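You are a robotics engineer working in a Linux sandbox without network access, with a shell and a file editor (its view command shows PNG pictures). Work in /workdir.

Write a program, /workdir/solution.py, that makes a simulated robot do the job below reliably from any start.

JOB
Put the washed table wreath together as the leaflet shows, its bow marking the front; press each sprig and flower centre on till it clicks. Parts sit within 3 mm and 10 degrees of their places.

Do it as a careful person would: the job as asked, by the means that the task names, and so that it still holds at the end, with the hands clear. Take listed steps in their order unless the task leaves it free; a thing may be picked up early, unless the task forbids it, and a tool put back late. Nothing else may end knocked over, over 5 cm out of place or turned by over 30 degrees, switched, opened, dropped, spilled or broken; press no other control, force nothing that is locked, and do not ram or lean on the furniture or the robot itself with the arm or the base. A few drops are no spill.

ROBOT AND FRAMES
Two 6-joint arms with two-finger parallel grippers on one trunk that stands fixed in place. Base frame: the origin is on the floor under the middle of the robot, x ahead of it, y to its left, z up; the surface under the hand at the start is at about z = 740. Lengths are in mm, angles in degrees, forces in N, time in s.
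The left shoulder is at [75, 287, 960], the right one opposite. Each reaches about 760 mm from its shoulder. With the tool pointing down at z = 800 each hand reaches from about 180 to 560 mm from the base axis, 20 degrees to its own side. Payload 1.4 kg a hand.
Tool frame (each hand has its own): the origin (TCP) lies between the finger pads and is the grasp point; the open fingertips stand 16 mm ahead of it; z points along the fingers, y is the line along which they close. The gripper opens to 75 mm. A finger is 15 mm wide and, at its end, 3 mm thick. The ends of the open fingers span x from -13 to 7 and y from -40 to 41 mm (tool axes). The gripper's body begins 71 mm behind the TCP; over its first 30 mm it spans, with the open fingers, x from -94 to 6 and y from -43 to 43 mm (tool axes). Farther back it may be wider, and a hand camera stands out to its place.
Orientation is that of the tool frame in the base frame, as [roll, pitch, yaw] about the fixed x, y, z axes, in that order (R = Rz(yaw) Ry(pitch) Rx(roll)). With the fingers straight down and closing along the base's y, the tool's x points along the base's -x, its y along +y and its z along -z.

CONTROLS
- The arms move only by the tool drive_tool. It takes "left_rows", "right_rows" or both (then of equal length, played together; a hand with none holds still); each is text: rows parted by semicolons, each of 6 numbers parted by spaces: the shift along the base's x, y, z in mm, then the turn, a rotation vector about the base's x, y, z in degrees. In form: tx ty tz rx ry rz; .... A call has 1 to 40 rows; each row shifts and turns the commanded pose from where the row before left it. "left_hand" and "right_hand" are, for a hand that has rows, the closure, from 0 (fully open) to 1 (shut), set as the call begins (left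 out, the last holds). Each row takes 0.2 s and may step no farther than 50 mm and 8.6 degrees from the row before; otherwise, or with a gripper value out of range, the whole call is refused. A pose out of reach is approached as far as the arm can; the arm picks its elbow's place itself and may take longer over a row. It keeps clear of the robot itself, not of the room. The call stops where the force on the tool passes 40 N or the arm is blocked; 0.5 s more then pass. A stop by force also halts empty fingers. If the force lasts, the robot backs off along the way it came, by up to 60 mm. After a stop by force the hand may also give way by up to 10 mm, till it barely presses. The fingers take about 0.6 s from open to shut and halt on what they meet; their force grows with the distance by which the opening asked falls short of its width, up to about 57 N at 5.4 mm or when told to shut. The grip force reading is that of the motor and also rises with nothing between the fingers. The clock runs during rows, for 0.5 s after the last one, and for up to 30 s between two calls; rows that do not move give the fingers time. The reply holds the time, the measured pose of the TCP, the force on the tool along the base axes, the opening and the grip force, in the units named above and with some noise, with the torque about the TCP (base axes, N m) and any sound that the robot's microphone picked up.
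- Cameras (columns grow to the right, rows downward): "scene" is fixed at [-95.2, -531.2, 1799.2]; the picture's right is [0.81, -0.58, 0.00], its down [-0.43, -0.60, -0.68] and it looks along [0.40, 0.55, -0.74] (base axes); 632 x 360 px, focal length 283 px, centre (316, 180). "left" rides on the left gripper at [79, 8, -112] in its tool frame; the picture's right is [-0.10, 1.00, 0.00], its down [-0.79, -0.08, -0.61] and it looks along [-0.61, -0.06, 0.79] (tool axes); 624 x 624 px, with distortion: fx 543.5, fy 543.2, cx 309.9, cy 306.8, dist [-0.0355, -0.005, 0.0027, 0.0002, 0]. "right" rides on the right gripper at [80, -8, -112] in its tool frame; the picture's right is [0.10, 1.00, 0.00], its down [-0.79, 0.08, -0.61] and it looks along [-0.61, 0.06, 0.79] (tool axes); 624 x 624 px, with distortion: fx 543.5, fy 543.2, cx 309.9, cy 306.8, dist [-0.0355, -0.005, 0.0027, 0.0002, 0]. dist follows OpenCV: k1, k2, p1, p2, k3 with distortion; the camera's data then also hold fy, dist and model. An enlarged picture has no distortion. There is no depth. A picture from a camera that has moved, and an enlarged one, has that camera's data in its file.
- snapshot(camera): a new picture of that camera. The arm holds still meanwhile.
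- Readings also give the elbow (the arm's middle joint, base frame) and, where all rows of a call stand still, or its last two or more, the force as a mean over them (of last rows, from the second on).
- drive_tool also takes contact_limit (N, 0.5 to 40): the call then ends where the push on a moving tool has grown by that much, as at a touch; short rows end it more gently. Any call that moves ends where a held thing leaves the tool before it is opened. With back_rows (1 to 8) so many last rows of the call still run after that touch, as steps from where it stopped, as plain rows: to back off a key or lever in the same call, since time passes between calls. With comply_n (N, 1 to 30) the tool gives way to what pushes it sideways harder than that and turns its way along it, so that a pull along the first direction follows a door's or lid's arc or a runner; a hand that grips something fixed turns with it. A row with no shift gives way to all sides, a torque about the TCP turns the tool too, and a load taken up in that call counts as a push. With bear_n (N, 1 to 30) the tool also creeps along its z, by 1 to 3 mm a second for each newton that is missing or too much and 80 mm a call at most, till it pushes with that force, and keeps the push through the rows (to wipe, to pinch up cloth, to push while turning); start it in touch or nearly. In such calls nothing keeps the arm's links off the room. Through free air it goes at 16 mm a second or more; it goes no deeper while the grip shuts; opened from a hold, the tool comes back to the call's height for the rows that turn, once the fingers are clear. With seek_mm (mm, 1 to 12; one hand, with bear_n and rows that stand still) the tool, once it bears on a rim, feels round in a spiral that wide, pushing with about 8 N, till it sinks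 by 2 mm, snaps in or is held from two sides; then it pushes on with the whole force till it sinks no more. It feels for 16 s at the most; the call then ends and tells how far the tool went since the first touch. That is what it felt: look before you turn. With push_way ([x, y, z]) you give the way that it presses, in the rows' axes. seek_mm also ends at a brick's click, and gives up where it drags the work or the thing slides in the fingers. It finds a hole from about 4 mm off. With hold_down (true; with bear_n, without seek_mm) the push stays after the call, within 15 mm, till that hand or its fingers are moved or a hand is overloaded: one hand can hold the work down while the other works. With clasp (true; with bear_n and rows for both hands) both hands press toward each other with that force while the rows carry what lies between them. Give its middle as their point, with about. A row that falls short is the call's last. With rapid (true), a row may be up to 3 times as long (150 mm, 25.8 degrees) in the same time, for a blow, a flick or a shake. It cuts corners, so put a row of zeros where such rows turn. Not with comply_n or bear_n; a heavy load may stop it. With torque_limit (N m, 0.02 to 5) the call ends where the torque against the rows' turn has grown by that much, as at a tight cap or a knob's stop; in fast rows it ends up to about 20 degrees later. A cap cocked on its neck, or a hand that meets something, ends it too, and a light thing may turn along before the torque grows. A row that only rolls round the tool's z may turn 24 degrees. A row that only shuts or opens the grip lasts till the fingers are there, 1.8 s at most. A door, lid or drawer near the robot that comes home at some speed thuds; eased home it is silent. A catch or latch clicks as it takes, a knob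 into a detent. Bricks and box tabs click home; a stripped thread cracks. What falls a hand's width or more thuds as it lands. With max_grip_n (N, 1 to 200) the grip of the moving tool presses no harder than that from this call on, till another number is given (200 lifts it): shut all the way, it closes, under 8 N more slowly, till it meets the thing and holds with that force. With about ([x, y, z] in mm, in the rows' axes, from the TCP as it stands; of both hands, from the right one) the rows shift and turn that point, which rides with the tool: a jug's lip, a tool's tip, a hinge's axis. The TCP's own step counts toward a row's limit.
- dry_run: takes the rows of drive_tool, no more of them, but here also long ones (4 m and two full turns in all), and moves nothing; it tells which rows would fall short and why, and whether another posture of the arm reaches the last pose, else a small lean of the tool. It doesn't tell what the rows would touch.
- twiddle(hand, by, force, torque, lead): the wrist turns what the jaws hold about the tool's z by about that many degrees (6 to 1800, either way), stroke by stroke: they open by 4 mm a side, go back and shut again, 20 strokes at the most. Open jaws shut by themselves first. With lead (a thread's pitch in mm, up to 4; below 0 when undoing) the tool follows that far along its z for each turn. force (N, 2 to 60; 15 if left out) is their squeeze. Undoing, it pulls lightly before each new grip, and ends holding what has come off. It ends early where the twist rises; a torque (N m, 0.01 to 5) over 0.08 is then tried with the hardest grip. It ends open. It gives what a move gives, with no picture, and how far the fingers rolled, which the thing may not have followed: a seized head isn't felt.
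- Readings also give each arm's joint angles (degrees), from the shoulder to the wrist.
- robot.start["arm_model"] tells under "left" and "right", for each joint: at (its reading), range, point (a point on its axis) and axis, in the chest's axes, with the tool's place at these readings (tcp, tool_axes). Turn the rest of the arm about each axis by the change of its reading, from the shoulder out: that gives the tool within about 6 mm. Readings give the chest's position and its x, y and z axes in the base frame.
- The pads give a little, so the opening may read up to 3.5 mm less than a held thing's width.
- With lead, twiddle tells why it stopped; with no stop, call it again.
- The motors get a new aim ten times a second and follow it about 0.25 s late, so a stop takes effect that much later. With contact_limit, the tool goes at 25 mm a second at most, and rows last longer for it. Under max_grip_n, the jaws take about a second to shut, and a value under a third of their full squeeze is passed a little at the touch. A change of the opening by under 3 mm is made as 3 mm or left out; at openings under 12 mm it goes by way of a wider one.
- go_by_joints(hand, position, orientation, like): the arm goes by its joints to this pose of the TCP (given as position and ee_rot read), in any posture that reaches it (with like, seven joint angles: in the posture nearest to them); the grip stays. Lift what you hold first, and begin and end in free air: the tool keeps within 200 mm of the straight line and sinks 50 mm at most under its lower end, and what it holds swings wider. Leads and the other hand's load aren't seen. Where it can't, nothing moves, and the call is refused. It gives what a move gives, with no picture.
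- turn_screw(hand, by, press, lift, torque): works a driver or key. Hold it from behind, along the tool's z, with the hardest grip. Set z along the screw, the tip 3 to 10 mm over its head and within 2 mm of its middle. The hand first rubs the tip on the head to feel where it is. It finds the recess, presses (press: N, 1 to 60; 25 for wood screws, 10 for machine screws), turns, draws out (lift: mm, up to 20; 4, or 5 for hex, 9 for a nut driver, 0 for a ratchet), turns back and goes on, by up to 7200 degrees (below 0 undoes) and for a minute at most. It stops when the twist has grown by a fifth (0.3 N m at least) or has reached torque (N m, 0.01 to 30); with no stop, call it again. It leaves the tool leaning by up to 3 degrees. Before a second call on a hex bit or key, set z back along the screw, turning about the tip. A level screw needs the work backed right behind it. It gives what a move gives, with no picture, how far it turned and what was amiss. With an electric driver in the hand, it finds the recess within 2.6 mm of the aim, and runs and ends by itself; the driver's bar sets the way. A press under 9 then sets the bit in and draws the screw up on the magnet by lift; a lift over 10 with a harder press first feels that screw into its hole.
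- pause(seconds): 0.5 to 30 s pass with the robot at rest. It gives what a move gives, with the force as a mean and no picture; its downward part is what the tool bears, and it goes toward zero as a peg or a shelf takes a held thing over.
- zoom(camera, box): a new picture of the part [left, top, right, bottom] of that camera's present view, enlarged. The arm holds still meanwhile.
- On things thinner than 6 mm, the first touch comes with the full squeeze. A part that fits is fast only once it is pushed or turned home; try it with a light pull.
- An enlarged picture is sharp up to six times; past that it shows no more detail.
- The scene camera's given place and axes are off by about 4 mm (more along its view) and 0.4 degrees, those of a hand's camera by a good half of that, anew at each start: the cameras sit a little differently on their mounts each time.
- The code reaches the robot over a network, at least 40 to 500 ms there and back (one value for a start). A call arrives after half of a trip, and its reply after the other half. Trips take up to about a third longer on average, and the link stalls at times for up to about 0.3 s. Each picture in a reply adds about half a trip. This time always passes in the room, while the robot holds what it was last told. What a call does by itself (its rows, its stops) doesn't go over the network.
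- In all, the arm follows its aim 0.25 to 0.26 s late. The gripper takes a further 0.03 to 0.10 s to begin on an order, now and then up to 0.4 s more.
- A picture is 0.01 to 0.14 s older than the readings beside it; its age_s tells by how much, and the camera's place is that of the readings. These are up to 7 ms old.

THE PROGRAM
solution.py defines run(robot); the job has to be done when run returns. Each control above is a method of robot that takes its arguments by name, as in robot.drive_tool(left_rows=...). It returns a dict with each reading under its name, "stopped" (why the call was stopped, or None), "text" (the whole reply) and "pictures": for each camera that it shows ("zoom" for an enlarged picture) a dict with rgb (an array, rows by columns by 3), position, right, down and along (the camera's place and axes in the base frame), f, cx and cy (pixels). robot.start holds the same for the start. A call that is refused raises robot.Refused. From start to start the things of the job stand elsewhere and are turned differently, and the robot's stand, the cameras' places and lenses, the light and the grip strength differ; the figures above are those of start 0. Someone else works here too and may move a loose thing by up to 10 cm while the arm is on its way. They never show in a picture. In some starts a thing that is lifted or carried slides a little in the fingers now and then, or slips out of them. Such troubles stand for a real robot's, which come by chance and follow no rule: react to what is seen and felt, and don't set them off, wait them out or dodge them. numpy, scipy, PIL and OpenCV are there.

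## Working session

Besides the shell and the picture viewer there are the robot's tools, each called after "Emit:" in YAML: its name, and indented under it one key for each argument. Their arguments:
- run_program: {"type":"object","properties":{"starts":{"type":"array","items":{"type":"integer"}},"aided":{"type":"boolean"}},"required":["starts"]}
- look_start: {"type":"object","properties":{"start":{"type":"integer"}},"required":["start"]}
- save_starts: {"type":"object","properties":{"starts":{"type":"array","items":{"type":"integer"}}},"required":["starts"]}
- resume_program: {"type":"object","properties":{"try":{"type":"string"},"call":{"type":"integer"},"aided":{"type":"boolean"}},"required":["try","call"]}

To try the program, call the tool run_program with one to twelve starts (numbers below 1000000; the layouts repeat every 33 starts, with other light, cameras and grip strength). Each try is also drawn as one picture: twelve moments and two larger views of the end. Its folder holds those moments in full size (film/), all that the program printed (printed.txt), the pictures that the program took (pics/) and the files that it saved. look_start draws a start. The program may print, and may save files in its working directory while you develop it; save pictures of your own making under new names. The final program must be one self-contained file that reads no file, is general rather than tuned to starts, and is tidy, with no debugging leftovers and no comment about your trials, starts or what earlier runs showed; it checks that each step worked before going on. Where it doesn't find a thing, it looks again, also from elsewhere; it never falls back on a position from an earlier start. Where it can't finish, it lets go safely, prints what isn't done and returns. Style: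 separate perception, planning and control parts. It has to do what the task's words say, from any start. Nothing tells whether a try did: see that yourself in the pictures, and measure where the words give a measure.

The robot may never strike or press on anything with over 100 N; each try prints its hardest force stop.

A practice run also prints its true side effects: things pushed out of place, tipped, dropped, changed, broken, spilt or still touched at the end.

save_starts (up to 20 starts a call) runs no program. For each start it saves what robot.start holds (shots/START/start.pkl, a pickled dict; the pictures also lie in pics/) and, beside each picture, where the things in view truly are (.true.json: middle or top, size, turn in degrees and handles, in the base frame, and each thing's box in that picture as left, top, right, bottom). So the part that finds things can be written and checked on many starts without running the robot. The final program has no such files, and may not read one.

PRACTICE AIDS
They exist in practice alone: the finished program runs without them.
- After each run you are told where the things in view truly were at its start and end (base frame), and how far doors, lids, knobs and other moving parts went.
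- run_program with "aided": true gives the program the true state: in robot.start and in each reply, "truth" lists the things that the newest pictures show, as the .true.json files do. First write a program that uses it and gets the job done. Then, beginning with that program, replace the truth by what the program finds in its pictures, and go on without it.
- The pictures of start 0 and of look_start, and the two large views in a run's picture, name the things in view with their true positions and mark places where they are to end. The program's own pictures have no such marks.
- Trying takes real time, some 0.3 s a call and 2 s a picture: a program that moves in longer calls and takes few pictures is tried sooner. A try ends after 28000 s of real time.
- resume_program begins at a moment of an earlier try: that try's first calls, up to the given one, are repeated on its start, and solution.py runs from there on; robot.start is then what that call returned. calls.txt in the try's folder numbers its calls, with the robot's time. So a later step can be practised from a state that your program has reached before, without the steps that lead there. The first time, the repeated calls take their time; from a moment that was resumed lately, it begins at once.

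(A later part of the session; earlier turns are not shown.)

```bash
cd /workdir && cat src/70_control.py src/20_model.py
```

```text
# ======================================================================================
# CONTROL: all calls to the robot
# ======================================================================================

class Servo:
    """The command that one arm has been given. Each joint trails it by its friction, so it is led by that much."""

    DRAG = np.array([0.4, 0.7, 0.45, 0.25, 0.35, 0.35])
    PLAY = np.array([0.15, 0, 0, 0, 0, 0])

    def __init__(self, arm):
        self.arm = arm
        self.restart()

    def restart(self):
        self.goal, self.lead = self.arm.joints.copy(), np.zeros(6)
        self.aim = self.arm.kinematics.forward(self.goal + self.arm.play)

    def resume(self, aims):
        """After a touch, the command lies on the rows' line, as far along as the tool got."""
        way = np.concatenate([between(first, second, 12) for first, second in zip(aims, aims[1:])])
        self.goal = self.arm.joints.copy()
        self.aim = way[norm(way[:, :3, 3] - self.arm.kinematics.forward(self.goal)[:3, 3]).argmin()]

    def row(self, joints):
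        self.lead = np.clip(self.lead + 3 * (joints - self.goal), -self.DRAG, self.DRAG)
        self.arm.play = np.clip(self.arm.play + joints - self.goal, -self.PLAY, self.PLAY)
        self.goal = joints
        wanted = self.arm.kinematics.forward(joints + self.lead)
        step = np.r_[wanted[:3, 3] - self.aim[:3, 3], to_rotvec(wanted[:3, :3] @ self.aim[:3, :3].T)]
        step = np.round(step / max(1.0, norm(step[:3]) / 49, norm(step[3:]) / 8.4), 1)
        self.aim = pose(self.aim[:3, 3] + step[:3], from_rotvec(step[3:]) @ self.aim[:3, :3])
        return " ".join(f"{value:.1f}" for value in step), self.aim

    @property
    def error(self):
        """How far the tool is from where it is wanted: in millimetres, a degree counting as five."""
        wanted, tool = self.arm.tool_at(self.goal), self.arm.tool
        return max(norm(wanted[:3, 3] - tool[:3, 3]), 5 * norm(to_rotvec(wanted[:3, :3] @ tool[:3, :3].T)))

    def learn(self, gain):
        """The arm has come to rest in free air: the command is taken to be off by a share of what the arm is."""
        self.aim = self.arm.kinematics.forward(self.goal + self.lead + gain * (self.arm.joints - self.goal))


class Driver:
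    def __init__(self, robot, arms, world):
        self.robot, self.arms, self.world = robot, arms, world
        self.servos = {arm: Servo(arm) for arm in arms}
        self.lens = {arm: View(robot.start["pictures"][arm.hand]) for arm in arms}
        self.clicked = False

    def other(self, arm):
        return self.arms[1 - self.arms.index(arm)]

    def obstacles(self, arm):
        return self.world.solids() + self.other(arm).solids()

    def drive(self, arm, rows, opening=None, **options):
        if opening is not None:
            options[arm.hand + "_hand"] = float(np.clip(1 - opening / WIDE_OPEN, 0, 1))
        reply = self.robot.drive_tool(**{arm.hand + "_rows": ";".join(rows)}, **options)
        for sound in re.findall("snap|pop", str(reply.get("heard", ""))):
            self.clicked = sound == "snap"
        for each in self.arms:
            each.take_in(reply)
        return reply

    def follow(self, arm, path, opening=None, **options):
        """Drive through the postures, one for each row. Tells whether the arm got through."""
        servo, through = self.servos[arm], True
        for first in range(0, len(path), 40):
            before = servo.aim
            rows, aims = zip(*[servo.row(joints) for joints in path[first:first + 40]])
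            try:
                reply = self.drive(arm, rows, opening, **options)
            except self.robot.Refused as refusal:
                servo.resume((before, before))
                raise NoWay(f"a move was refused: {refusal}") from refusal
            if reply["stopped"] or "out of reach" in reply["text"]:
                servo.resume((before,) + aims) if "on the row's line" in reply["text"] else servo.restart()
                through = False
                break
        for each in self.arms:
            if each.held and not each.held.fills(each.width + 2):
                raise Dropped(each.release())
        return through

    def glide(self, arm, stations, pace=1.0):
        """Postures for a smooth run through the stations, starting and ending slowly."""
        fine = [self.servos[arm].goal[None]]
        for station in stations:
            fine.append(joint_line(fine[-1][-1], station, 1.0))
        fine = np.vstack(fine)
        tools = arm.tool_at(fine)
        shift = norm(np.diff(tools[:, :3, 3], axis=0))
        swing = norm(to_rotvec(tools[1:, :3, :3] @ np.swapaxes(tools[:-1, :3, :3], 1, 2)))
        effort = np.r_[0, np.cumsum(np.max([shift / 34, swing / 6.2, np.abs(np.diff(fine, axis=0)).max(1) / 6.5], 0) / pace)]
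        steps = np.ones(int(np.ceil(effort[-1])) + 3)
        steps[:2], steps[-2:] = steps[:2] * (0.35, 0.7), steps[-2:] * (0.6, 0.25)
        marks = np.cumsum(steps) / steps.sum() * effort[-1]
        return np.stack([np.interp(marks, effort, column) for column in fine.T], -1)

    def try_to_go(self, arm, goal, within=40.0, room=TRAVEL_GAP - 1, winding=False):
        """Move through free air to a posture, if the other arm leaves room for it; tells whether the tool got within so many mm."""
        other, servo = self.other(arm).solids(), self.servos[arm]
        if gaps_at(arm, goal[None], other)[0] <= room:
            return False
        passage = Passage(arm, goal, self.world.groups() + [other])
        route = passage.plain_route() or (winding and passage.winding_route())
        if not route or not self.follow(arm, np.vstack([self.glide(arm, route, 0.75 if arm.held or len(route) > 3 else 1.0), goal])):
            return False
        servo.learn(np.clip(servo.error / 16, 0.3, 0.9))
        return servo.error < within

    def go(self, arm, goal, room=TRAVEL_GAP - 1):
        """Move to a posture; the other arm makes way if it has to and is empty."""
        other = self.other(arm)
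        outward = np.array([-1.0, 0, 0, 0, 0, 0]) * other.kinematics.signs * np.sign(-other.kinematics.base[1])
        for swing in (0, 30, 50, 50):
            if self.try_to_go(arm, goal, 16.0, room, winding=swing > 0):
                return
            if not other.held and travel(other.joints, other.home + swing * outward) > 4:
                self.try_to_go(other, other.home + swing * outward, winding=True)
        raise NoWay(f"the {arm.hand} arm didn't get where it was sent")

    def go_home(self, arm):
        if travel(arm.joints, arm.home) > 4:
            self.go(arm, arm.home)

    def line(self, arm, tool, step=8.0, **options):
        """Move the tool straight to a pose. Tells whether it got through."""
        start = arm.tool_at(self.servos[arm].goal)
        swing = norm(to_rotvec(tool[:3, :3] @ start[:3, :3].T))
        path = arm.solve(between(start, tool, int(np.ceil(max(norm(tool[:3, 3] - start[:3, 3]) / step, swing / 3, 1)))))
        reachable = np.cumprod(arm.margin(path) > 0).sum()
        return bool(reachable) and self.follow(arm, path[:reachable], **options) and reachable == len(path)

    def approach(self, arm, tool, step=6.0):
        """Move straight to a pose, but stop at anything that is in the way."""
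        return self.line(arm, tool, step, contact_limit=24)

    def shift(self, arm, step, pace=8.0):
        return self.line(arm, shifted(arm.tool_at(self.servos[arm].goal), step), pace)

    def land(self, arm, ramp, point, within):
        """Back up to the start of a ramp of postures and come down it, so that no joint sticks; do so again if
        a point (tool frame) ends farther aside than this. Tells whether nothing was in the way."""
        servo = self.servos[arm]
        for _ in range(3):
            if not self.follow(arm, np.vstack([(servo.goal + ramp[0]) / 2, ramp[0], ramp])) or servo.error > 14.0:
                return False
            servo.learn(0.6)
            if norm(apply(arm.tool - arm.tool_at(ramp[-1]), point)[:2]) < within:
                break
        return True

    def bear_down(self, arm, posture, point, force):
        """From a posture, push straight down at a point with this force. Tells whether the arm got through."""
        lean = force * arm.yielding(posture, point)
        loaded = posture + lean * min(1.0, 12.5 / max(np.abs(lean).max(), 1.0))
        limits = arm.kinematics.limits + np.array([3, -3])
        return self.follow(arm, joint_line(self.servos[arm].goal, np.clip(loaded, *limits.T), 1.5))

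    def grip(self, arm, opening):
        self.drive(arm, ["0 0 0 0 0 0"], opening)

    def look(self, arm, target=None, span=0.0):
        """A picture from the hand's camera; with a target, enlarged to show that many millimetres around it."""
        if target is None:
            reply = self.robot.snapshot(camera=arm.hand)
        else:
            lens = self.lens[arm]
            lens.pose = arm.tool @ arm.mount
            half = np.clip(span * lens.scale(target) / 2, 52, lens.size.min() / 2)
            middle = np.clip(lens.project(target), half, lens.size - half)
            reply = self.robot.zoom(camera=arm.hand, box=[int(value) for value in np.r_[middle - half, middle + half]])
        view = View(next(iter(reply["pictures"].values())))
        view.arm, view.joints = arm, arm.kinematics.inverse(view.stated @ inverse(arm.stated_mount)) - arm.play
        view.pose = arm.tool_at(view.joints) @ arm.mount
        view.hidden = gripper_mask(view, arm.tool_at(view.joints), arm.width)
        return view


# ======================================================================================
# MODEL: the things of the job, the arms, and what is known of the table
# ======================================================================================

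TABLE_Z = 740.0
TRAY_Z, RIM_TOP = 744.0, 752.0
TRAY_HALF = np.array([150.0, 105.0])
TRAY_PEGS = {"left": np.stack(grid((-108, -36, 36, 108), (-43, 43), [756]), 1), "right": np.stack(grid((31, 109), (-45, 45), [760]), 1)}

# The ring's frame lies on the floor under its middle, with x toward the bow.
PLATE_RADIUS, PLATE_TOP = 121.0, 750.0
PEG_CIRCLE = 88.0
RING_RADIUS, RING_TOP = 104.0, 767.0
PEG_TOP, PEG_RADIUS = 779.0, 2.4
STEM_RADIUS, FLANGE_Z, FLANGE_RADIUS, STEM_TOP = 3.4, 803.0, 8.0, 818.0
FLOWER_HUB, HOLDER_TOP = 809.0, 762.0
BOW = np.stack(grid((104, 108, 112), np.arange(-16, 17, 2), (758, 762, 766)), 1)

# What the leaflet shows on the twelve pegs, anticlockwise from the bow as seen from above.
LEAFLET = ("berry", "purple", "leaf", "berry", "pink", "leaf") * 2
PEGS = PEG_CIRCLE * heading(15.0 + 30.0 * np.arange(12))
STEMS = (1, 4, 7, 10)

NAMES = {"candle": "candle", "berry": "berry sprig", "leaf": "leaf sprig", "pink": "pink flower", "purple": "purple flower", "centre": "flower centre"}
FAMILY = {"candle": "candle", "berry": "sprig", "leaf": "sprig", "pink": "flower", "purple": "flower", "centre": "centre"}

# The firm body of each part, as cylinders (bottom, top, radius) on its axis.
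SHAPES = {"candle": ((0, 90, 25), (90, 107, 4)), "sprig": ((0, 14, 6.5), (14, 61, 16)),
          "flower": ((0, 8, 24),), "centre": ((0, 16, 9),)}
CROWN = hoops((15, 9), (20, 23), (37, 19), (60, 10), count=16)

# The robot's own bench, mast and shoulders, and how far out it can take things from the table.
SHOULDER, REACH = (75.0, 287.0), 715.0
HOME = {"left": pose([270, 300, 985], tool_down(-10)), "right": pose([270, -270, 985], tool_down(15))}
STAND = [box_solid(pose(), (-150, 175), (-450, 450), (800, 890)), box_solid(pose(), (-110, 60), (-60, 60), (890, 1700)),
         cylinder_solid(pose(), 60, 300, 890, 1005, 66), cylinder_solid(pose(), 60, -300, 890, 1005, 66)]


def room_solids(middle, surveyed):
    """Keep-outs: the wall at the counter's right end with what hangs there, and the leaflet till it has been seen."""
    frame = pose(middle)
    found = [box_solid(frame, (-900, 600), (-900, -610), (740, 1400)), box_solid(frame, (-900, -130), (-900, -545), (820, 1200))]
    return found if surveyed else found + [box_solid(frame, (215, 600), (-260, 200), (740, 1040))]


def peg_cylinders(index):
    """One peg as rows of x, y, bottom, top, radius."""
    x, y, _ = PEGS[index]
    if index not in STEMS:
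        return [(x, y, RING_TOP, PEG_TOP, PEG_RADIUS)]
    return [(x, y, RING_TOP, FLANGE_Z - 0.2, STEM_RADIUS), (x, y, FLANGE_Z - 0.2, FLANGE_Z, FLANGE_RADIUS),
            (x, y, FLANGE_Z, STEM_TOP, PEG_RADIUS)]


def cylinder_points(cylinder, count=16):
    x, y, low, high, radius = cylinder
    rim = radius * heading(np.arange(count) * 360.0 / count) + [x, y, 0]
    return np.vstack([rim + low * Z, rim + high * Z])


@dataclass(eq=False)
class Part:
    """A loose or fitted part; its frame lies in the middle of its underside, with z along its axis."""
    kind: str
    frame: np.ndarray
    views: list = field(default_factory=list)

    @property
    def family(self):
        return FAMILY[self.kind]

    @property
    def shape(self):
        return SHAPES[self.family]

    @property
    def length(self):
        return self.shape[-1][1]

    @property
    def radius(self):
        return max(radius for _, _, radius in self.shape)

    @property
    def axis(self):
        return self.frame[:3, 2]

    @property
    def middle(self):
        return apply(self.frame, self.length / 2 * Z)

    @property
    def upright(self):
        return self.axis[2] > 0.7

    def fills(self, opening, widest=np.inf):
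        """Whether fingers that have shut to this opening have the part's body between them."""
        return 2 * self.radius - 7 < opening < widest + 2.8

    def solids(self, wider=0.0):
        return [cylinder_solid(self.frame, 0, 0, low, high, radius + wider) for low, high, radius in self.shape]

    def outline(self):
        """Point sets whose hulls cover what shows of the part."""
        pieces = [cylinder_points((0, 0) + piece, 12) for piece in self.shape]
        return [apply(self.frame, points) for points in ([pieces[0], CROWN] if self.family == "sprig" else pieces)]

    def hull(self):
        """Points on the part's rims and walls, in its own frame."""
        return np.vstack([cylinder_points((0, 0, low + inset, high - inset, radius), 12) for low, high, radius in self.shape
                          for inset in np.arange(0, (high - low) / 2 - 3, 14)])


@dataclass(eq=False)
class Seat:
    """A part's place on the ring: where its underside belongs, and how far it slides on to get there."""
    kind: str
    spot: np.ndarray
    depth: float
    clicks: bool
    filled: bool = False
    clicked: bool = False

    @property
    def done(self):
        return self.filled and self.clicked == self.clicks

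    def frame(self, ring):
        return ring @ pose(self.spot)


def leaflet_steps():
    """The seats, step by step in the leaflet's order."""
    def sprigs(kind):
        return [Seat(kind, PEGS[i] + RING_TOP * Z, PEG_TOP - RING_TOP, True) for i in range(12) if LEAFLET[i] == kind]
    return [[Seat("candle", PLATE_TOP * Z, HOLDER_TOP - PLATE_TOP, False)], sprigs("berry"), sprigs("leaf"),
            [Seat(LEAFLET[i], PEGS[i] + FLANGE_Z * Z, STEM_TOP - FLANGE_Z, False) for i in STEMS],
            [Seat("centre", PEGS[i] + FLOWER_HUB * Z, STEM_TOP - FLOWER_HUB, True) for i in STEMS]]


def finger_corners(width, side):
    """Corner points (tool frame) of the thin front and of the thick root of one finger."""
    def slab(z, x_low, thickness):
        return [(x, side * (width / 2 + y), z) for x in (x_low, 6.5) for y in (0, thickness)]
    waist = slab(-18, -39, 8)
    return np.array(slab(16, -6.5, 3) + waist, float), np.array(waist + slab(-50, -86, 28) + slab(-72, -86, 28), float)


@lru_cache(maxsize=None)
def gripper_balls(hand, width):
    """The gripper with its camera as balls in the tool frame: centres and radii."""
    balls = []
    for z, x_low, radius, count in ((14.5, -8, 1.5, 4), (11, -12, 1.7, 5), (7, -16, 2, 5), (2, -21, 2.3, 5), (-4, -27, 2.7, 6),
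                                    (-10, -33, 3.2, 6), (-17, -41, 4.2, 6), (-25, -50, 6, 6), (-35, -64, 9, 5),
                                    (-47, -84, 13, 5), (-60, -88, 14, 5)):
        balls += [(x, side * (width / 2 + radius), z, radius) for x in np.linspace(x_low + radius, 7.5 - radius, count) for side in (-1, 1)]
    balls += [(x, y, -85, 15) for x in (-80, -56, -32, -9) for y in (-30, 0, 30)]
    balls += [(-44, 0, z, 37) for z in (-118, -148, -178)]
    aside = 8 if hand == "left" else -8
    balls += [(x, aside * x / 85, -123, 7) for x in range(0, 70, 11)] + [(85, aside, -122, 20)]
    return np.array(balls, float)[:, :3], np.array(balls, float)[:, 3]


class Arm:
    """What is known of one arm. Joint angles are given as the motors read them, less the play in the gears."""

    STIFFNESS = np.array([80.0, 80, 80, 10, 10, 10])
    BERTH = 14.0

    def __init__(self, start, hand):
        self.hand = hand
        self.kinematics = Kinematics(start, hand)
        self.stated_mount = inverse(self.kinematics.start_tool) @ View(start["pictures"][hand]).stated
        self.set_errors(np.zeros(17))
        self.play = np.zeros(6)
        self.white = np.full(3, 180.0)
        self.held, self.hold, self.in_hand = None, None, None
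        self.take_in(start)

    def set_errors(self, values):
        """Six joint zeros, the camera's seat on the gripper, and the shoulder's shift and lean."""
        base = pose(self.kinematics.base)
        self.errors, self.offsets = values, values[:6]
        self.mount = nudged(self.stated_mount, values[6:12])
        self.seat = nudged(base, np.r_[values[12:], 0]) @ inverse(base)

    def take_in(self, reply):
        rotation = Rotation.from_euler("xyz", reply[self.hand + "_ee_rot"], degrees=True).as_matrix()
        self.joints = self.kinematics.inverse(pose(reply[self.hand + "_position"], rotation)) - self.play
        self.width = reply[self.hand + "_width"]
        self.force = np.array(reply[self.hand + "_force"])
        if self.held:
            self.held.frame = self.tool @ self.in_hand

    def grasp(self, part, hold):
        """The fingers have shut on the part: they centre it between them, and leave it be in their plane."""
        meant = inverse(hold.tools(0.0))
        aside = apply(inverse(self.tool), part.middle) - apply(meant, part.length / 2 * Z)
        self.held, self.hold, part.views = part, hold, []
        self.place_in_hand(shifted(meant, aside * [1, 0, 1]))

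    def place_in_hand(self, in_hand):
        self.in_hand, self.held.frame = in_hand, self.tool @ in_hand

    def release(self):
        part, self.held = self.held, None
        return part

    def bend(self, joints):
        """What the joints' zeros and the links' weight add to the readings."""
        angles = np.radians(joints - Kinematics.STRAIGHT)
        pitch, none = angles[..., 1:4].sum(-1), 0 * angles[..., 0]
        return self.offsets + np.stack([none, 0.37 * np.sin(angles[..., 1]), none, 0.86 * np.cos(pitch),
                                        -0.69 * np.sin(pitch) * np.sin(angles[..., 4]), none], -1)

    def tool_at(self, joints):
        return self.seat @ self.kinematics.forward(joints + self.bend(joints))

    def solve(self, tool):
        joints = self.kinematics.inverse(inverse(self.seat) @ tool)
        return joints - self.bend(joints - self.bend(joints))

    def margin(self, joints):
        return self.kinematics.margin(joints)

    def yielding(self, joints, point):
        """The joints are springs (N m per radian): by how many degrees each has to be commanded
        past the posture for each newton with which the point is to push straight down."""
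        jacobian = self.kinematics.jacobian(joints)
        rise = np.degrees(jacobian[2]) + np.cross(jacobian[3:].T, point - self.tool_at(joints)[:3, 3])[:, 2]
        return -np.degrees(rise / 1000 / self.STIFFNESS)

    @property
    def home(self):
        return self.solve(HOME[self.hand])

    @property
    def tool(self):
        return self.tool_at(self.joints)

    def link_balls(self, joints):
        """The forearm and the wrist as balls."""
        tool, points = self.kinematics.chain(joints + self.offsets)
        tool, points = self.seat @ tool, apply(self.seat, points)
        elbow, pitch, swing = points[..., 1:2, :], points[..., 2:3, :], points[..., 3:4, :]
        outer = np.cross(tool[..., None, :3, 2], unit(np.cross(pitch - elbow, pitch - points[..., :1, :])))
        forearm = elbow + (pitch - elbow) * np.linspace(0, 1, 6)[:, None]
        return np.concatenate([forearm, swing, swing + 45 * unit(outer), swing - 45 * unit(outer)], -2), np.full(9, 46.0)

    def balls(self, joints, width, loaded=False):
        """The arm and its gripper as balls; if loaded, with what it holds and the room that this takes if it slides down."""
        tool, (centres, radii), links = self.tool_at(joints), gripper_balls(self.hand, round(width)), self.link_balls(joints)
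        groups = [(apply(tool, centres), radii), links]
        if loaded and self.held:
            load = apply(tool @ self.in_hand, self.held.hull())
            groups += [(load - share * self.held.length * Z, np.zeros(load.shape[-2])) for share in (0, 0.28)]
        return np.concatenate([centres for centres, _ in groups], -2), np.concatenate([radii for _, radii in groups])

    def own_gap(self, joints):
        """How far the camera and the gripper stay from the arm's own upper arm."""
        tool, points = self.kinematics.chain(joints)
        upper = points[..., :1, :] + (points[..., 1:2, :] - points[..., :1, :]) * np.linspace(0, 0.8, 6)[:, None]
        return ball_gap(apply(tool, [(85, 0, -122), (-44, 0, -100), (0, 0, 0)]), np.array([24.0, 60, 30]), upper, np.full(6, 42.0))

    def solids(self, joints=None, width=None):
        """The arm as an obstacle, with what it holds, and with the berth that the robot itself gives its links."""
        joints = self.joints if joints is None else joints
        tool, side = self.tool_at(joints), (width or self.width) / 2
        found = [box_solid(tool, (-42, 10), (-side - 12, side + 12), (-20, 19)), box_solid(tool, (-96, 10), (-side - 32, side + 32), (-72, -20)),
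                 box_solid(tool, (-96, 10), (-48, 48), (-200, -72)), box_solid(tool, (0, 108), (-30, 30), (-145, -99))]
        centres, radii = self.link_balls(joints)
        found += [cylinder_solid(pose(centre), 0, 0, -radius, radius, radius) for centre, radius in zip(centres, radii + self.BERTH)]
        return found + (Part(self.held.kind, tool @ self.in_hand).solids() if self.held else [])


class World:
    """What is known of the table: the ring, the trays, the loose parts and the fitted ones."""

    def __init__(self):
        self.ring = None
        self.middle = None
        self.room, self.clutter = [], []
        self.trays, self.tray_pegs = [], []
        self.loose = []
        self.bare = np.zeros((0, 3))
        self.steps = leaflet_steps()
        self.surveyed = False

    @property
    def fitted(self):
        return [Part(seat.kind, seat.frame(self.ring)) for step in self.steps for seat in step if seat.filled]

    def bare_pegs(self):
        """What still shows of the pegs, as cylinders in the ring's frame."""
        tops = [seat.spot + SHAPES[FAMILY[seat.kind]][0][1] * Z for step in self.steps for seat in step if seat.filled]
        found = []
        for x, y, low, high, radius in (cylinder for index in range(12) for cylinder in peg_cylinders(index)):
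            low = max([low] + [top[2] for top in tops if np.hypot(top[0] - x, top[1] - y) < 1])
            found += [(x, y, low, high, radius)] if high > low else []
        return found

    def wanted(self):
        """How many parts of each kind are still to be fitted."""
        return Counter(seat.kind for step in self.steps for seat in step if not seat.filled)

    @property
    def complete(self):
        """Whether all the parts that are still wanted have been found."""
        return Counter(part.kind for part in self.loose) == self.wanted()

    def floor(self, point):
        """The height of what a part rests on at this spot."""
        inside = [(np.abs(apply(inverse(tray), point)[:2]) < TRAY_HALF).all() for tray in self.trays]
        return TRAY_Z if any(inside) else TABLE_Z

    def part_solids(self, without=None):
        return [solid for part in self.loose if part is not without for solid in part.solids()]

    def fixtures(self):
        """The ring with what is on it, and the trays' rims and pegs."""
        found = [solid for part in self.fitted for solid in part.solids()]
        if self.ring is not None:
            found += [cylinder_solid(self.ring, 0, 0, TABLE_Z, PLATE_TOP, PLATE_RADIUS), cylinder_solid(self.ring, 0, 0, TABLE_Z, RING_TOP, RING_RADIUS)]
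            found += [cylinder_solid(self.ring, *c) for index in range(12) for c in peg_cylinders(index)]
        x, y = TRAY_HALF
        found += [box_solid(tray, xs, ys, (TABLE_Z, RIM_TOP)) for tray in self.trays for xs, ys in
                  (((-x, 6 - x), (-y, y)), ((x - 6, x), (-y, y)), ((-x, x), (-y, 6 - y)), ((-x, x), (y - 6, y)))]
        return found + [cylinder_solid(pose(), x, y, TRAY_Z, top, PEG_RADIUS) for x, y, top in self.tray_pegs]

    def floors(self):
        """The table's top and the trays' bottoms. Till the table has been seen, anything may stand on it."""
        table = box_solid(pose(), (0, 2000), (-2000, 2000), (0, TABLE_Z if self.surveyed else 858))
        return [table] + [Solid(shifted(tray, TABLE_Z * Z), np.r_[TRAY_HALF, TRAY_Z - TABLE_Z]) for tray in self.trays]

    def groups(self, without=None):
        """All solids, as the floors, the fixtures, the loose parts and the surroundings."""
        return [self.floors(), self.fixtures(), self.part_solids(without), STAND + self.room + self.clutter]

    def solids(self):
        return sum(self.groups(), [])
```

```bash
cd /workdir && cat src/45_aim.py src/30_ring.py src/35_colour.py
```

```text
# ======================================================================================
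# PERCEPTION: a part in the fingers, and the seat under it
# ======================================================================================

# What shows of each part: convex pieces, with how ragged their outline is, and the colours that they have.
GAUGES = {"sprig": [(hoops((1.5, 6.5), (15, 6.5), count=24), 0.6), (hoops((15, 9), (19, 22.5), (37, 18), (61, 10), count=24), 5.0)],
          "flower": [(hoops((1.5, 9), (4, 23), (8, 23), count=24), 2.5)], "centre": [(hoops((1.3, 9), (16, 9), count=24), 0.6)],
          "candle": [(hoops((2, 24.8), (87.5, 24.8), count=48), 0.6)]}
GAUGE_COLOURS = {**OWN_COLOURS, "berry": ("dark", "red", "leaf", "tube"), "pink": ("pink", "red"), "candle": GROUND}


def in_sight(view, points, solids, holder, start=4.0):
    """Which of the points the picture shows, past the solids and the holder's gripper."""
    lines = points[:, None] + unit(view.eye - points)[:, None] * np.arange(start, 130, 4.0)[:, None]
    centres, radii = gripper_balls(holder.hand, round(holder.width))
    fingers = radii < 14.5
    pixels = view.project(points)
    return (view.inside(pixels, 6) & (clearance(lines, 0.0, solids, 3.0) > 0)
            & (ball_gap(lines, np.zeros(lines.shape[1]), apply(holder.tool, centres[fingers]), radii[fingers]) > 0.8)
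            & ((view.arm is holder) | (sample(view.hidden, pixels) == 0)))


def locate_ring(views, world, holder):
    """The ring as the holder's camera has it, fitted to its bare pegs; the other pictures' cameras are set right on it.
    Also gives the share of the pegs' outline that matched."""
    cylinders, parts = world.bare_pegs(), world.fitted + [holder.held]
    solids = [solid for part in parts for solid in part.solids(3.0 * (part.family == "sprig"))]
    leaves = [part.outline()[1] for part in parts + world.loose if part.kind == "leaf"]
    colours, cameras, pivot = [peg_colour(view) for view in views], [view.pose for view in views], pose(PEG_TOP * Z)
    slack = np.r_[2.5, 2.5, 0.7, 0.15, 0.15, 1.5, np.concatenate([np.r_[1, 1, 1, 0.15, 0.15, 0.15] * (view.arm is not holder) for view in views])]

    def placed(values):
        own, *others = (values * slack).reshape(-1, 6)
        return nudged(world.ring @ pivot, own) @ inverse(pivot), list(map(nudged, cameras, others))

    values, ring, share = np.zeros(len(slack)), world.ring, 0.0
    for reach in (5.0, 3.0, 1.8, 1.2):
        matches, asked = [], 0
        for view, colour in zip(views, colours):
            points, normals = cylinder_outline(view, ring, cylinders, 1.5)
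            pixels, scale = view.project(apply(ring, points)), view.scale(apply(ring, PEG_TOP * Z))
            shown = in_sight(view, apply(ring, points), solids, holder) & (sample(fill_hulls(view, leaves), pixels) == 0)
            edges, found = find_edges(*colour, pixels[shown], normals[shown], reach * scale, 4.0)
            matches.append((view, points[shown][found], normals[shown][found] / scale, edges[found]))
            asked += shown.sum()

        def gaps(values):
            frame, moved = placed(values)
            return np.concatenate([((view.project(apply(frame, points), camera) - edges) * normals).sum(1)
                                   for (view, points, normals, edges), camera in zip(matches, moved)])

        def misfit(values):
            across = gaps(values)
            return np.r_[np.sign(across) * np.sqrt(np.log1p((4 * across / reach)**2)), values]
        values = least_squares(misfit, values, method="lm").x
        ring, moved = placed(values)
        for view, camera in zip(views, moved):
            view.pose = camera
        share = (np.abs(gaps(values)) < 0.6).sum() / (asked + 3)
    return ring, share


def hull_outline(view, frame, points, step):
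    """Evenly spaced points on the outline of a convex body, and the outward directions there, all in its frame."""
    pixels = view.project(apply(frame, points))
    loop = cv2.convexHull(pixels.astype(np.float32), returnPoints=False)[:, 0]
    loop = np.r_[loop, loop[0]]
    length = np.r_[0, np.cumsum(norm(np.diff(pixels[loop], axis=0)))] / view.scale(frame[:3, 3])
    marks = np.arange(0, length[-1], step)

    def along(values, lead):
        return np.stack([np.interp((marks + lead) % length[-1], length, column) for column in values[loop].T], -1)
    normals = unit(along(pixels, 0.5) - along(pixels, -0.5))[:, ::-1] * [1, -1]
    return along(points, 0), normals @ view.pose[:3, :2].T @ frame[:3, :3]


class HeldSight:
    """One picture of a held part, to be asked how well poses of that part fit it."""

    def __init__(self, view, holder, world):
        part, self.view, self.scale = holder.held, view, view.scale(holder.held.middle)
        self.gauges = GAUGES[part.family]
        nearer = [other for other in world.fitted if norm(other.middle - view.eye) < norm(part.middle - view.eye) and other.length > 99]
        covered = fill_hulls(view, [apply(holder.tool, corners) for side in (-1, 1) for corners in finger_corners(holder.width, side)]
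                             + [points for other in nearer for points in other.outline()])
        seen = (cv2.distanceTransform(1 - covered, cv2.DIST_L2, 3) > 1.2 * self.scale) & ~view.hidden
        own = np.isin(view.labels, [CODE[name] for name in GAUGE_COLOURS[part.kind]])
        layers = np.dstack([seen, own, np.dstack(chroma(view)) * [2, 2, 1]]).astype(np.float32)
        self.layers = [cv2.GaussianBlur(layer, (0, 0), 0.2 * self.scale) for layer in (layers[..., :2], layers[..., 2:])]

    def probes(self, frame, spread):
        """For each piece: pairs of points (the part's frame) just inside and outside its outline, and their weight."""
        found = []
        for index, (body, ragged) in enumerate(self.gauges):
            step = max(1.5, spread, ragged / 2)
            points, outward = hull_outline(self.view, frame, body, step)
            for other, rough in self.gauges[:index] + self.gauges[index + 1:]:
                hull = cv2.convexHull(self.view.project(apply(frame, other)).astype(np.float32))
                free = np.array([cv2.pointPolygonTest(hull, pixel, True) for pixel in self.view.project(apply(frame, points))]) < -0.6 * rough * self.scale
                points, outward = points[free], outward[free]
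            depths = np.hypot(ragged * np.array([0.4, 1.0, 1.4]), spread * np.array([0.3, 0.6, 1.0]))[:, None, None]
            pairs = np.stack([points - depths * outward, points + depths * outward]).reshape(2, -1, 3)
            found += [(pairs, ragged < 1, step / 3 / (2.5 + 1.2 * ragged))] if len(points) else []
        return found

    def match(self, frames, probes):
        """For each frame: how much of the outline shows a step out of the part's colours, and how much of it is in sight."""
        matched, asked = np.zeros((2, len(frames)))
        for pairs, clean, weight in probes:
            pixels = [self.view.project(apply(frames, points)).astype(np.float32) for points in pairs]
            (inner, outer), tints = ([cv2.remap(layer, at, None, cv2.INTER_LINEAR) for at in pixels] for layer in self.layers)
            step = np.maximum(1 - outer[..., 1], clean * np.minimum(norm(tints[0] - tints[1]) / 0.4, 1))
            seen = weight * inner[..., 0] * outer[..., 0]
            matched, asked = matched + (seen * inner[..., 1] * step).sum(1), asked + seen.sum(1)
        return matched, asked


def locate_held(views, holder, world):
    """The held part's frame in the tool's, and the share of its outline that matched.
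    It is most likely where it was thought to be, but may have slid and turned between the pads."""
    sights = [HeldSight(view, holder, world) for view in views]
    pivot, tool = pose(apply(holder.in_hand, holder.hold.height * Z)), holder.tool
    slack = np.array([2.2, 0.7, 2.2, 2.0, 2.5, 2.0])

    def in_hand(values):
        return pivot @ pose(values[..., :3], from_rotvec(values[..., 3:])) @ inverse(pivot) @ holder.in_hand

    def matcher(values, spread):
        probes = [sight.probes(tool @ in_hand(values), spread) for sight in sights]
        return lambda trials: np.sum([sight.match(tool @ in_hand(trials), own) for sight, own in zip(sights, probes)], 0)

    def scorer(values, spread):
        match = matcher(values, spread)

        def score(trials):
            (matched, asked), strain = match(trials), (trials / slack)**2
            return matched - 0.3 * asked - 0.25 * strain[:, 1] - 1.6 * np.log1p(np.delete(strain, 1, 1).sum(1) / 3)
        return score

    def refine(values):
        for spread, reach in ((3.0, 1.3), (1.3, 0.7)):
            values, worth = climb(scorer(values, spread), values, slack * reach, 9, 120, lean=True)
        return worth, values

    slips = []
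    for swing in np.arange(-48, 49, 8):
        trials = np.stack(grid(np.arange(-33, 34, 3), [0], np.arange(-33, 34, 3), [0], [swing], [0]), 1)
        trials = trials[np.min([solid.distance(apply(inverse(in_hand(trials)), pivot[:3, 3])) for solid in Part(holder.held.kind, pose()).solids()], 0) < 4]
        worths = scorer(np.r_[0, 0, 0, 0, swing, 0], 4.0)(trials)
        slips.append((worths.max(), trials[worths.argmax()]))
    starts = [np.zeros(6)] + [values for _, values in sorted(slips, key=lambda slip: -slip[0])[:2]]
    values = max(map(refine, starts), key=lambda fit: fit[0])[1]
    matched, asked = matcher(values, 1.3)(values[None])[:, 0]
    return in_hand(values), float(matched / (asked + 3))


# ======================================================================================
# PERCEPTION: outlines, the ring, and the arms' calibration on it
# ======================================================================================

def fill_hulls(view, point_sets):
    mask = np.zeros(view.rgb.shape[:2], np.uint8)
    for points in point_sets:
        hull = cv2.convexHull(view.project(points).astype(np.float32))
        cv2.fillConvexPoly(mask, np.round(np.clip(hull, -9000, 9000) * 16).astype(np.int32), 1, shift=4)
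    return mask


def gripper_mask(view, tool, width, grow=10):
    """Where a hand's own camera sees its gripper."""
    parts = [corners for side in (-1, 1) for corners in finger_corners(width, side)]
    parts.append(np.array([(x, y, z) for x in (-60, 6) for y in (-70, 70) for z in (-95, -68)], float))
    mask = fill_hulls(view, [apply(tool, corners) for corners in parts])
    reach = int(grow * view.focal[0] / 540)
    return cv2.distanceTransform(1 - mask, cv2.DIST_L2, 3) <= reach


def cylinder_outline(view, frame, cylinders, step=2.0):
    """Points (in the frame) on the joint outline of upright cylinders, and its normals in the picture."""
    eye = apply(inverse(frame), view.eye)
    points, tangents, outwards = [], [], []
    for x, y, low, high, radius in cylinders:
        toward, distance = bearing(eye - [x, y, 0]), np.hypot(eye[0] - x, eye[1] - y)
        half = np.degrees(np.arccos(min(1.0, radius / max(distance, 1e-6))))
        count = int(np.clip(4 * radius / step + 1, 4, 40))
        spread = (np.arange(count) + 0.5) / count
        far, near = toward + half + (360 - 2 * half) * spread, toward - half + 2 * half * spread
        rims = [(far if eye[2] > high else near, high), (near if eye[2] > low else far, low)]
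        for angles, level in rims if distance > radius else [(360 * spread, high if eye[2] > high else low)]:
            points.append(radius * heading(angles) + [x, y, level])
            tangents.append(heading(angles + 90))
            outwards.append(heading(angles))
        count = int((high - low) / step)
        for angle in (toward - half, toward + half) if distance > 2 * radius and count else ():
            levels = low + (high - low) * (np.arange(count) + 0.5) / count
            points.append(radius * heading(angle) + [x, y, 0] + levels[:, None] * Z)
            tangents.append(np.tile(Z, (count, 1)))
            outwards.append(np.tile(heading(angle), (count, 1)))
    points, tangents, outwards = map(np.vstack, (points, tangents, outwards))
    pixels = view.project(apply(frame, points))
    along = view.project(apply(frame, points + 0.1 * tangents)) - pixels
    normals = unit(along[:, ::-1] * [1, -1])
    normals *= np.sign((normals * (view.project(apply(frame, points + 0.1 * outwards)) - pixels)).sum(1))[:, None]
    covered = fill_hulls(view, [apply(frame, cylinder_points(c, 24)) for c in cylinders])
    free = view.inside(pixels, 8) & (sample(covered, pixels + 3 * normals) == 0)
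    return points[free], normals[free]


def find_edges(strength, member, pixels, normals, reach, least, blur=1.0):
    """Along each normal, where the strength falls most on leaving the member mask."""
    steps = np.arange(-reach - 2 * blur, reach + 2.01 * blur, 0.5 * blur)
    line = pixels[:, None] + steps[None, :, None] * normals[:, None]
    values, inside = sample(strength, line), sample(member, line) > 0.5
    fall, steps = values[:, :-4] - values[:, 4:], steps[2:-2]
    usable = fall * (inside[:, :-4] | np.c_[inside[:, :2], inside[:, :-6]])
    best = np.clip((usable * np.exp(-0.5 * (steps / (1.2 * reach))**2)).argmax(1), 1, len(steps) - 2)
    rows = np.arange(len(pixels))
    before, at, after = fall[rows, best - 1], fall[rows, best], fall[rows, best + 1]
    fine = np.clip(0.5 * (before - after) / np.minimum(before - 2 * at + after, -1e-6), -1, 1) * 0.5 * blur
    return pixels + (steps[best] + fine)[:, None] * normals, usable[rows, best] > least


def peg_colour(view):
    """How much greener than red each pixel is, and which pixels have the pegs' green."""
    red, green, blue = cv2.split(cv2.GaussianBlur(view.rgb.astype(np.float32), (0, 0), 0.7))
    return green - red, ((green > 1.15 * red + 3) & (green > 1.3 * blue + 3)).astype(np.float32)


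def fit_cylinders(view, frame, cylinders, colour, reaches, slack):
    """The frame moved till the cylinders' outline lies on the coloured edges; slack is how far each
    of its six freedoms may be off. Also gives the edges found and the share of the outline that matched."""
    strength, member = colour
    pivot = pose(np.mean([(c[0], c[1], c[3]) for c in cylinders], axis=0))
    start, change = frame @ pivot, np.zeros(6)
    for reach in reaches:
        points, normals = cylinder_outline(view, frame, cylinders)
        if len(points) < 6:
            return frame, None, 0.0
        edges, found = find_edges(strength, member, view.project(apply(frame, points)), normals, reach, 5.0)
        if found.sum() < 6:
            return frame, None, 0.0
        points, normals, edges = points[found], normals[found], edges[found]

        def misfit(six):
            moved = nudged(start, six * slack) @ inverse(pivot)
            across = ((view.project(apply(moved, points)) - edges) * normals).sum(1)
            return np.r_[np.sign(across) * np.sqrt(np.log1p((4 * across / reach)**2)), six]
        change = least_squares(misfit, change, method="lm").x
        frame = nudged(start, change * slack) @ inverse(pivot)
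    close = np.abs(((view.project(apply(frame, points)) - edges) * normals).sum(1)) < 0.4 * reaches[-1]
    return frame, (points[close], normals[close], edges[close]), close.sum() / len(found)


def top_down(view, height, x_range, y_range, cell):
    """The picture laid flat on a level: cell positions, their pixels, and their colours."""
    xs, ys = np.arange(*x_range, cell), np.arange(*y_range, cell)
    cells = np.stack(np.meshgrid(xs, ys, [height], indexing="ij"), -1)[:, :, 0]
    pixels = view.project(cells).astype(np.float32)
    pixels[((cells - view.eye) @ view.pose[:3, 2]) < 20] = -99
    return cells, pixels, cv2.remap(view.rgb, pixels, None, cv2.INTER_LINEAR)


def spot_ring(view, hidden):
    """The middle of the dark ring on its pale plate, and how well it matches (0 to 1)."""
    cell = 3.0
    cells, pixels, flat = top_down(view, 757.0, (100, 800), (-400, 500), cell)
    seen = view.inside(pixels) & (sample(hidden.astype(np.uint8), pixels) == 0)
    pale = np.log(flat[..., 2].astype(np.float32) + 12)
    span = np.arange(-42, 43) * cell
    radius = np.hypot(span[:, None], span[None])
    bright = ((radius > 36) & (radius < 64)) | ((radius > 110) & (radius < 118)) | (radius < 22)
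    dark = (radius > 76) & (radius < 100)

    def total(image, kernel):
        return cv2.filter2D((image * seen).astype(np.float32), -1, kernel.astype(np.float32), borderType=cv2.BORDER_CONSTANT)
    counts = [np.maximum(total(np.ones_like(pale), k), 1) for k in (bright, dark)]
    means = [total(pale, k) / n for k, n in zip((bright, dark), counts)]
    spread = sum(total(pale**2, k) / n - m**2 for k, n, m in zip((bright, dark), counts, means)) / 2
    gap = np.maximum(means[0] - means[1], 0) / 2
    score = gap**2 / (gap**2 + spread + 0.01) * np.minimum(1, np.minimum(counts[0] / bright.sum(), counts[1] / dark.sum()) / 0.55)
    best = np.unravel_index(score.argmax(), score.shape)
    return cells[best] * [1, 1, 0], float(score[best])


def match_pegs(view, ring, colour, pegs, shift, spins):
    """Coarse search: the ring's pose that lays most of the pegs on green."""
    points = np.array([(x, y, level) for i in pegs for x, y, low, high, _ in peg_cylinders(i) for level in [(low + high) / 2]])
    between = np.array([turn(Z, 15) @ PEGS[i] + RING_TOP * Z for i in pegs])
    distance = cv2.distanceTransform((colour[1] == 0).astype(np.uint8), cv2.DIST_L2, 3)
    steps = np.arange(-shift, shift + 1, 3)
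    offsets = np.stack(np.meshgrid(steps, steps), -1).reshape(-1, 2)
    toward = unit(view.eye - apply(ring, RING_TOP * Z))
    best = (np.inf,)
    for spin in spins:
        for nearer in (-12, 0, 12):
            trial = shifted(ring @ pose(rotation=turn(Z, spin)), nearer * toward)
            pixels = np.round(view.project(apply(trial, np.vstack([points, between])))[None] + offsets[:, None]).astype(int)
            seen = view.inside(pixels)
            pixels = np.clip(pixels, 0, view.size - 1)
            gaps = distance[pixels[..., 1], pixels[..., 0]]
            cost = np.where(seen, np.minimum(gaps, 12), 9)[:, :len(points)].sum(1) + 6 * (seen & (gaps < 1))[:, len(points):].sum(1)
            if cost.min() < best[0]:
                best = (cost.min(), trial, offsets[cost.argmin()])
    _, trial, offset = best
    swing = view.pose @ pose(rotation=from_rotvec(np.degrees([-offset[1], offset[0], 0] / view.focal[0])))
    wanted = view.project(apply(trial, points)) + offset
    trial = swing @ inverse(view.pose) @ trial @ pose(RING_TOP * Z)
    fine = least_squares(lambda six: np.r_[(view.project(apply(nudged(trial, six), points - RING_TOP * Z)) - wanted).ravel(), 3 * six[3:5]],
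                         np.zeros(6), method="lm").x
    return nudged(trial, fine) @ pose(-RING_TOP * Z)


def fit_ring(view, ring, shift=60, spins=np.arange(-8, 9, 2), pegs=range(12)):
    """The ring's pose as this picture shows it, with the matched edges; None if it isn't seen well."""
    colour = peg_colour(view)
    cylinders = [c for i in pegs for c in peg_cylinders(i)]
    ring = match_pegs(view, ring, colour, pegs, shift, spins)
    ring, edges, share = fit_cylinders(view, ring, cylinders, colour, (10, 6, 4, 3, 2.5), np.array([30, 30, 30, 8, 8, 8.0]))
    if edges is None or share < 0.5 or len(edges[0]) < 150:
        return None
    return ring, edges


def bow_votes(view, ring):
    """How much red lies where the bow would be, for each quarter turn of the ring."""
    red, green, blue = cv2.split(cv2.GaussianBlur(view.rgb.astype(np.float32), (0, 0), 1.0))
    mask = ((red > 2.2 * green) & (red > 1.9 * blue) & (red > 30)).astype(np.float32)
    pixels = [view.project(apply(ring @ pose(rotation=turn(Z, 90 * k)), BOW)) for k in range(4)]
    return np.array([(sample(mask, p) * view.inside(p)).mean() for p in pixels])


def calibrate(arms, sightings, ring):
    """Fit the arms' errors and the ring's place to sightings of (arm, joints, ring as seen from the camera).
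    Gives the ring, and the widest gap that is left."""
    probes = np.vstack([PEGS[::3] + PEG_TOP * Z, [[0, 0, 860.0]]])
    groups = [(arm, *map(np.array, zip(*[s[1:] for s in sightings if s[0] is arm]))) for arm in arms if any(s[0] is arm for s in sightings)]

    def unpack(values):
        for arm, own in zip(arms, values[:34].reshape(2, 17)):
            arm.set_errors(own)
        return ring @ pose([values[34], values[35], 0], turn(Z, values[36]))

    def gaps(values):
        placed = apply(unpack(values), probes)
        return np.concatenate([apply(arm.tool_at(joints) @ arm.mount @ seen, probes) - placed for arm, joints, seen in groups])

    expected = np.r_[np.tile([0.5, 0.6, 0.5, 2, 1.5, 3, 1.5, 1.5, 2, 0.15, 0.15, 0.15, 8, 3, 2.5, 0.2, 1.0], 2), 100, 100, 30]
    values = least_squares(lambda v: np.r_[gaps(v).ravel() / 0.6, v / expected], np.zeros(37), loss="soft_l1", f_scale=2.0).x
    return unpack(values), norm(gaps(values)).max()


# ======================================================================================
# PERCEPTION: colours
# ======================================================================================

COLOURS = ("unseen", "other", "wood", "grey", "cream", "amber", "yellow", "pink", "purple", "red", "tube", "leaf", "dark")
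CODE = {name: code for code, name in enumerate(COLOURS)}


def plate_colour(view, ring):
    """The colour of the plate inside the ring, which serves as this camera's white."""
    pixels = view.project(apply(ring, 50 * heading(np.arange(0, 360, 5.0)) + PLATE_TOP * Z))
    pixels = pixels[view.inside(pixels) & (sample(view.hidden, pixels) == 0)]
    return np.array([np.median(sample(view.rgb[..., channel], pixels)) for channel in range(3)], float)


def chroma(view, blur=0.8):
    """Per pixel, as logarithms and against the camera's white: red over green, blue over green, brightness."""
    red, green, blue = cv2.split(np.log((cv2.GaussianBlur(view.rgb.astype(np.float32), (0, 0), blur) / view.arm.white + 0.022).astype(np.float32)))
    return red - green, blue - green, np.maximum(np.maximum(red, green), blue)


def label_colours(view):
    """For each pixel, the code of its colour."""
    red, blue, light = chroma(view, 0.8 * max(1.0, view.focal[0] / 1100))
    shaded = (light < -1.6) & (blue > -0.8) & (blue < -0.25) & (red < 0.1)
    tests = {
        "grey": (red > -0.16) & (red < 0.12) & (blue > -0.07) & (blue < 0.25) & (light > -1.3),
        "cream": (red > -0.03) & (red < 0.17) & (blue <= -0.07) & (blue > -0.5) & (light > -1.5),
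        "amber": (red > 0.1) & (red < 0.5) & (blue < -0.42),
        "wood": (red > 0.1) & (red < 0.45) & (np.abs(blue + 1.35 * red) < 0.11 + 0.1 * red) & (light > -1.6),
        "yellow": (red > 0.1) & (red < 0.5) & (blue < -0.55 - 0.7 * red),
        "red": (red > 0.55) & (blue > -0.22),
        "pink": (red > 0.3) & (blue > 0.24 * red + 0.02),
        "purple": (blue > 0.3) & (blue > 1.3 * red) & (red > 0),
        "dark": ((red < -0.27) & (light < -0.8)) | ((red < -0.12) & (light < -2.0)) | shaded,
        "leaf": (red < -0.1 - 0.13 * (blue + 0.4)) & (red < 0.05) & (blue < -0.36) & (blue < 0.95 * red - 0.05) & ~shaded,
        "tube": (red < -0.16 + 0.21 * blue) & (blue < 0.95 * red - 0.05) & (blue > -1.15) & (light > -1.7),
    }
    labels = np.full(red.shape, CODE["other"], np.uint8)
    for name, passed in tests.items():
        labels[passed] = CODE[name]
    tube = (labels == CODE["tube"]).astype(np.uint8)
    speck = cv2.getStructuringElement(cv2.MORPH_ELLIPSE, (2 * int(view.focal[0] / 200) + 1,) * 2)
    labels[tube > cv2.morphologyEx(tube, cv2.MORPH_OPEN, speck)] = CODE["leaf"]
    labels[view.hidden] = CODE["unseen"]
    return labels


class Evidence:
    """The colours in a few pictures, to be asked about points in space."""

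    def __init__(self, views, blur=1.2):
        self.views, self.blur = views, blur
        self.labels = [view.labels for view in views]
        self.masks = {}

    def mask(self, index, names):
        if (index, names) not in self.masks:
            found = np.array([name in names for name in COLOURS], np.float32)[self.labels[index]]
            self.masks[index, names] = cv2.GaussianBlur(found, (0, 0), self.blur * self.views[index].focal[0] / 300)
        return self.masks[index, names]

    def count(self, points, names):
        """For points (rows, columns, 3): in how many pictures they have these colours, and in how many they show."""
        hits, seen = np.zeros((2,) + points.shape[:-1], np.float32)
        for index, view in enumerate(self.views):
            pixels = view.project(points).astype(np.float32)
            hits += cv2.remap(self.mask(index, names), pixels, None, cv2.INTER_LINEAR)
            seen += cv2.remap(self.mask(index, COLOURS[1:]), pixels, None, cv2.INTER_LINEAR)
        return hits, seen

    def share(self, points, names):
        hits, seen = self.count(points, names)
        return hits / (seen + 0.15)

    def mean_share(self, points, names):
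        hits, seen = self.count(points, names)
        return hits.mean(1) / (seen.mean(1) + 0.12)

    def masked(self, hulls):
        """The same evidence, with what the hulls of these point sets cover counted as unseen."""
        rest = copy(self)
        rest.labels = [np.where(fill_hulls(view, hulls), CODE["unseen"], labels) for view, labels in zip(self.views, self.labels)]
        rest.masks = {}
        return rest

    def without(self, parts):
        return self.masked([points for part in parts for points in part.outline()])

    def without_ring(self, world):
        hulls = [cylinder_points((0, 0, PLATE_TOP, PEG_TOP, RING_RADIUS + 12), 24)] + [cylinder_points(peg_cylinders(i)[1][:2] + (RING_TOP, STEM_TOP, 10)) for i in STEMS]
        return self.masked([apply(world.ring, points) for points in hulls] + [points for part in world.fitted for points in part.outline()])
```

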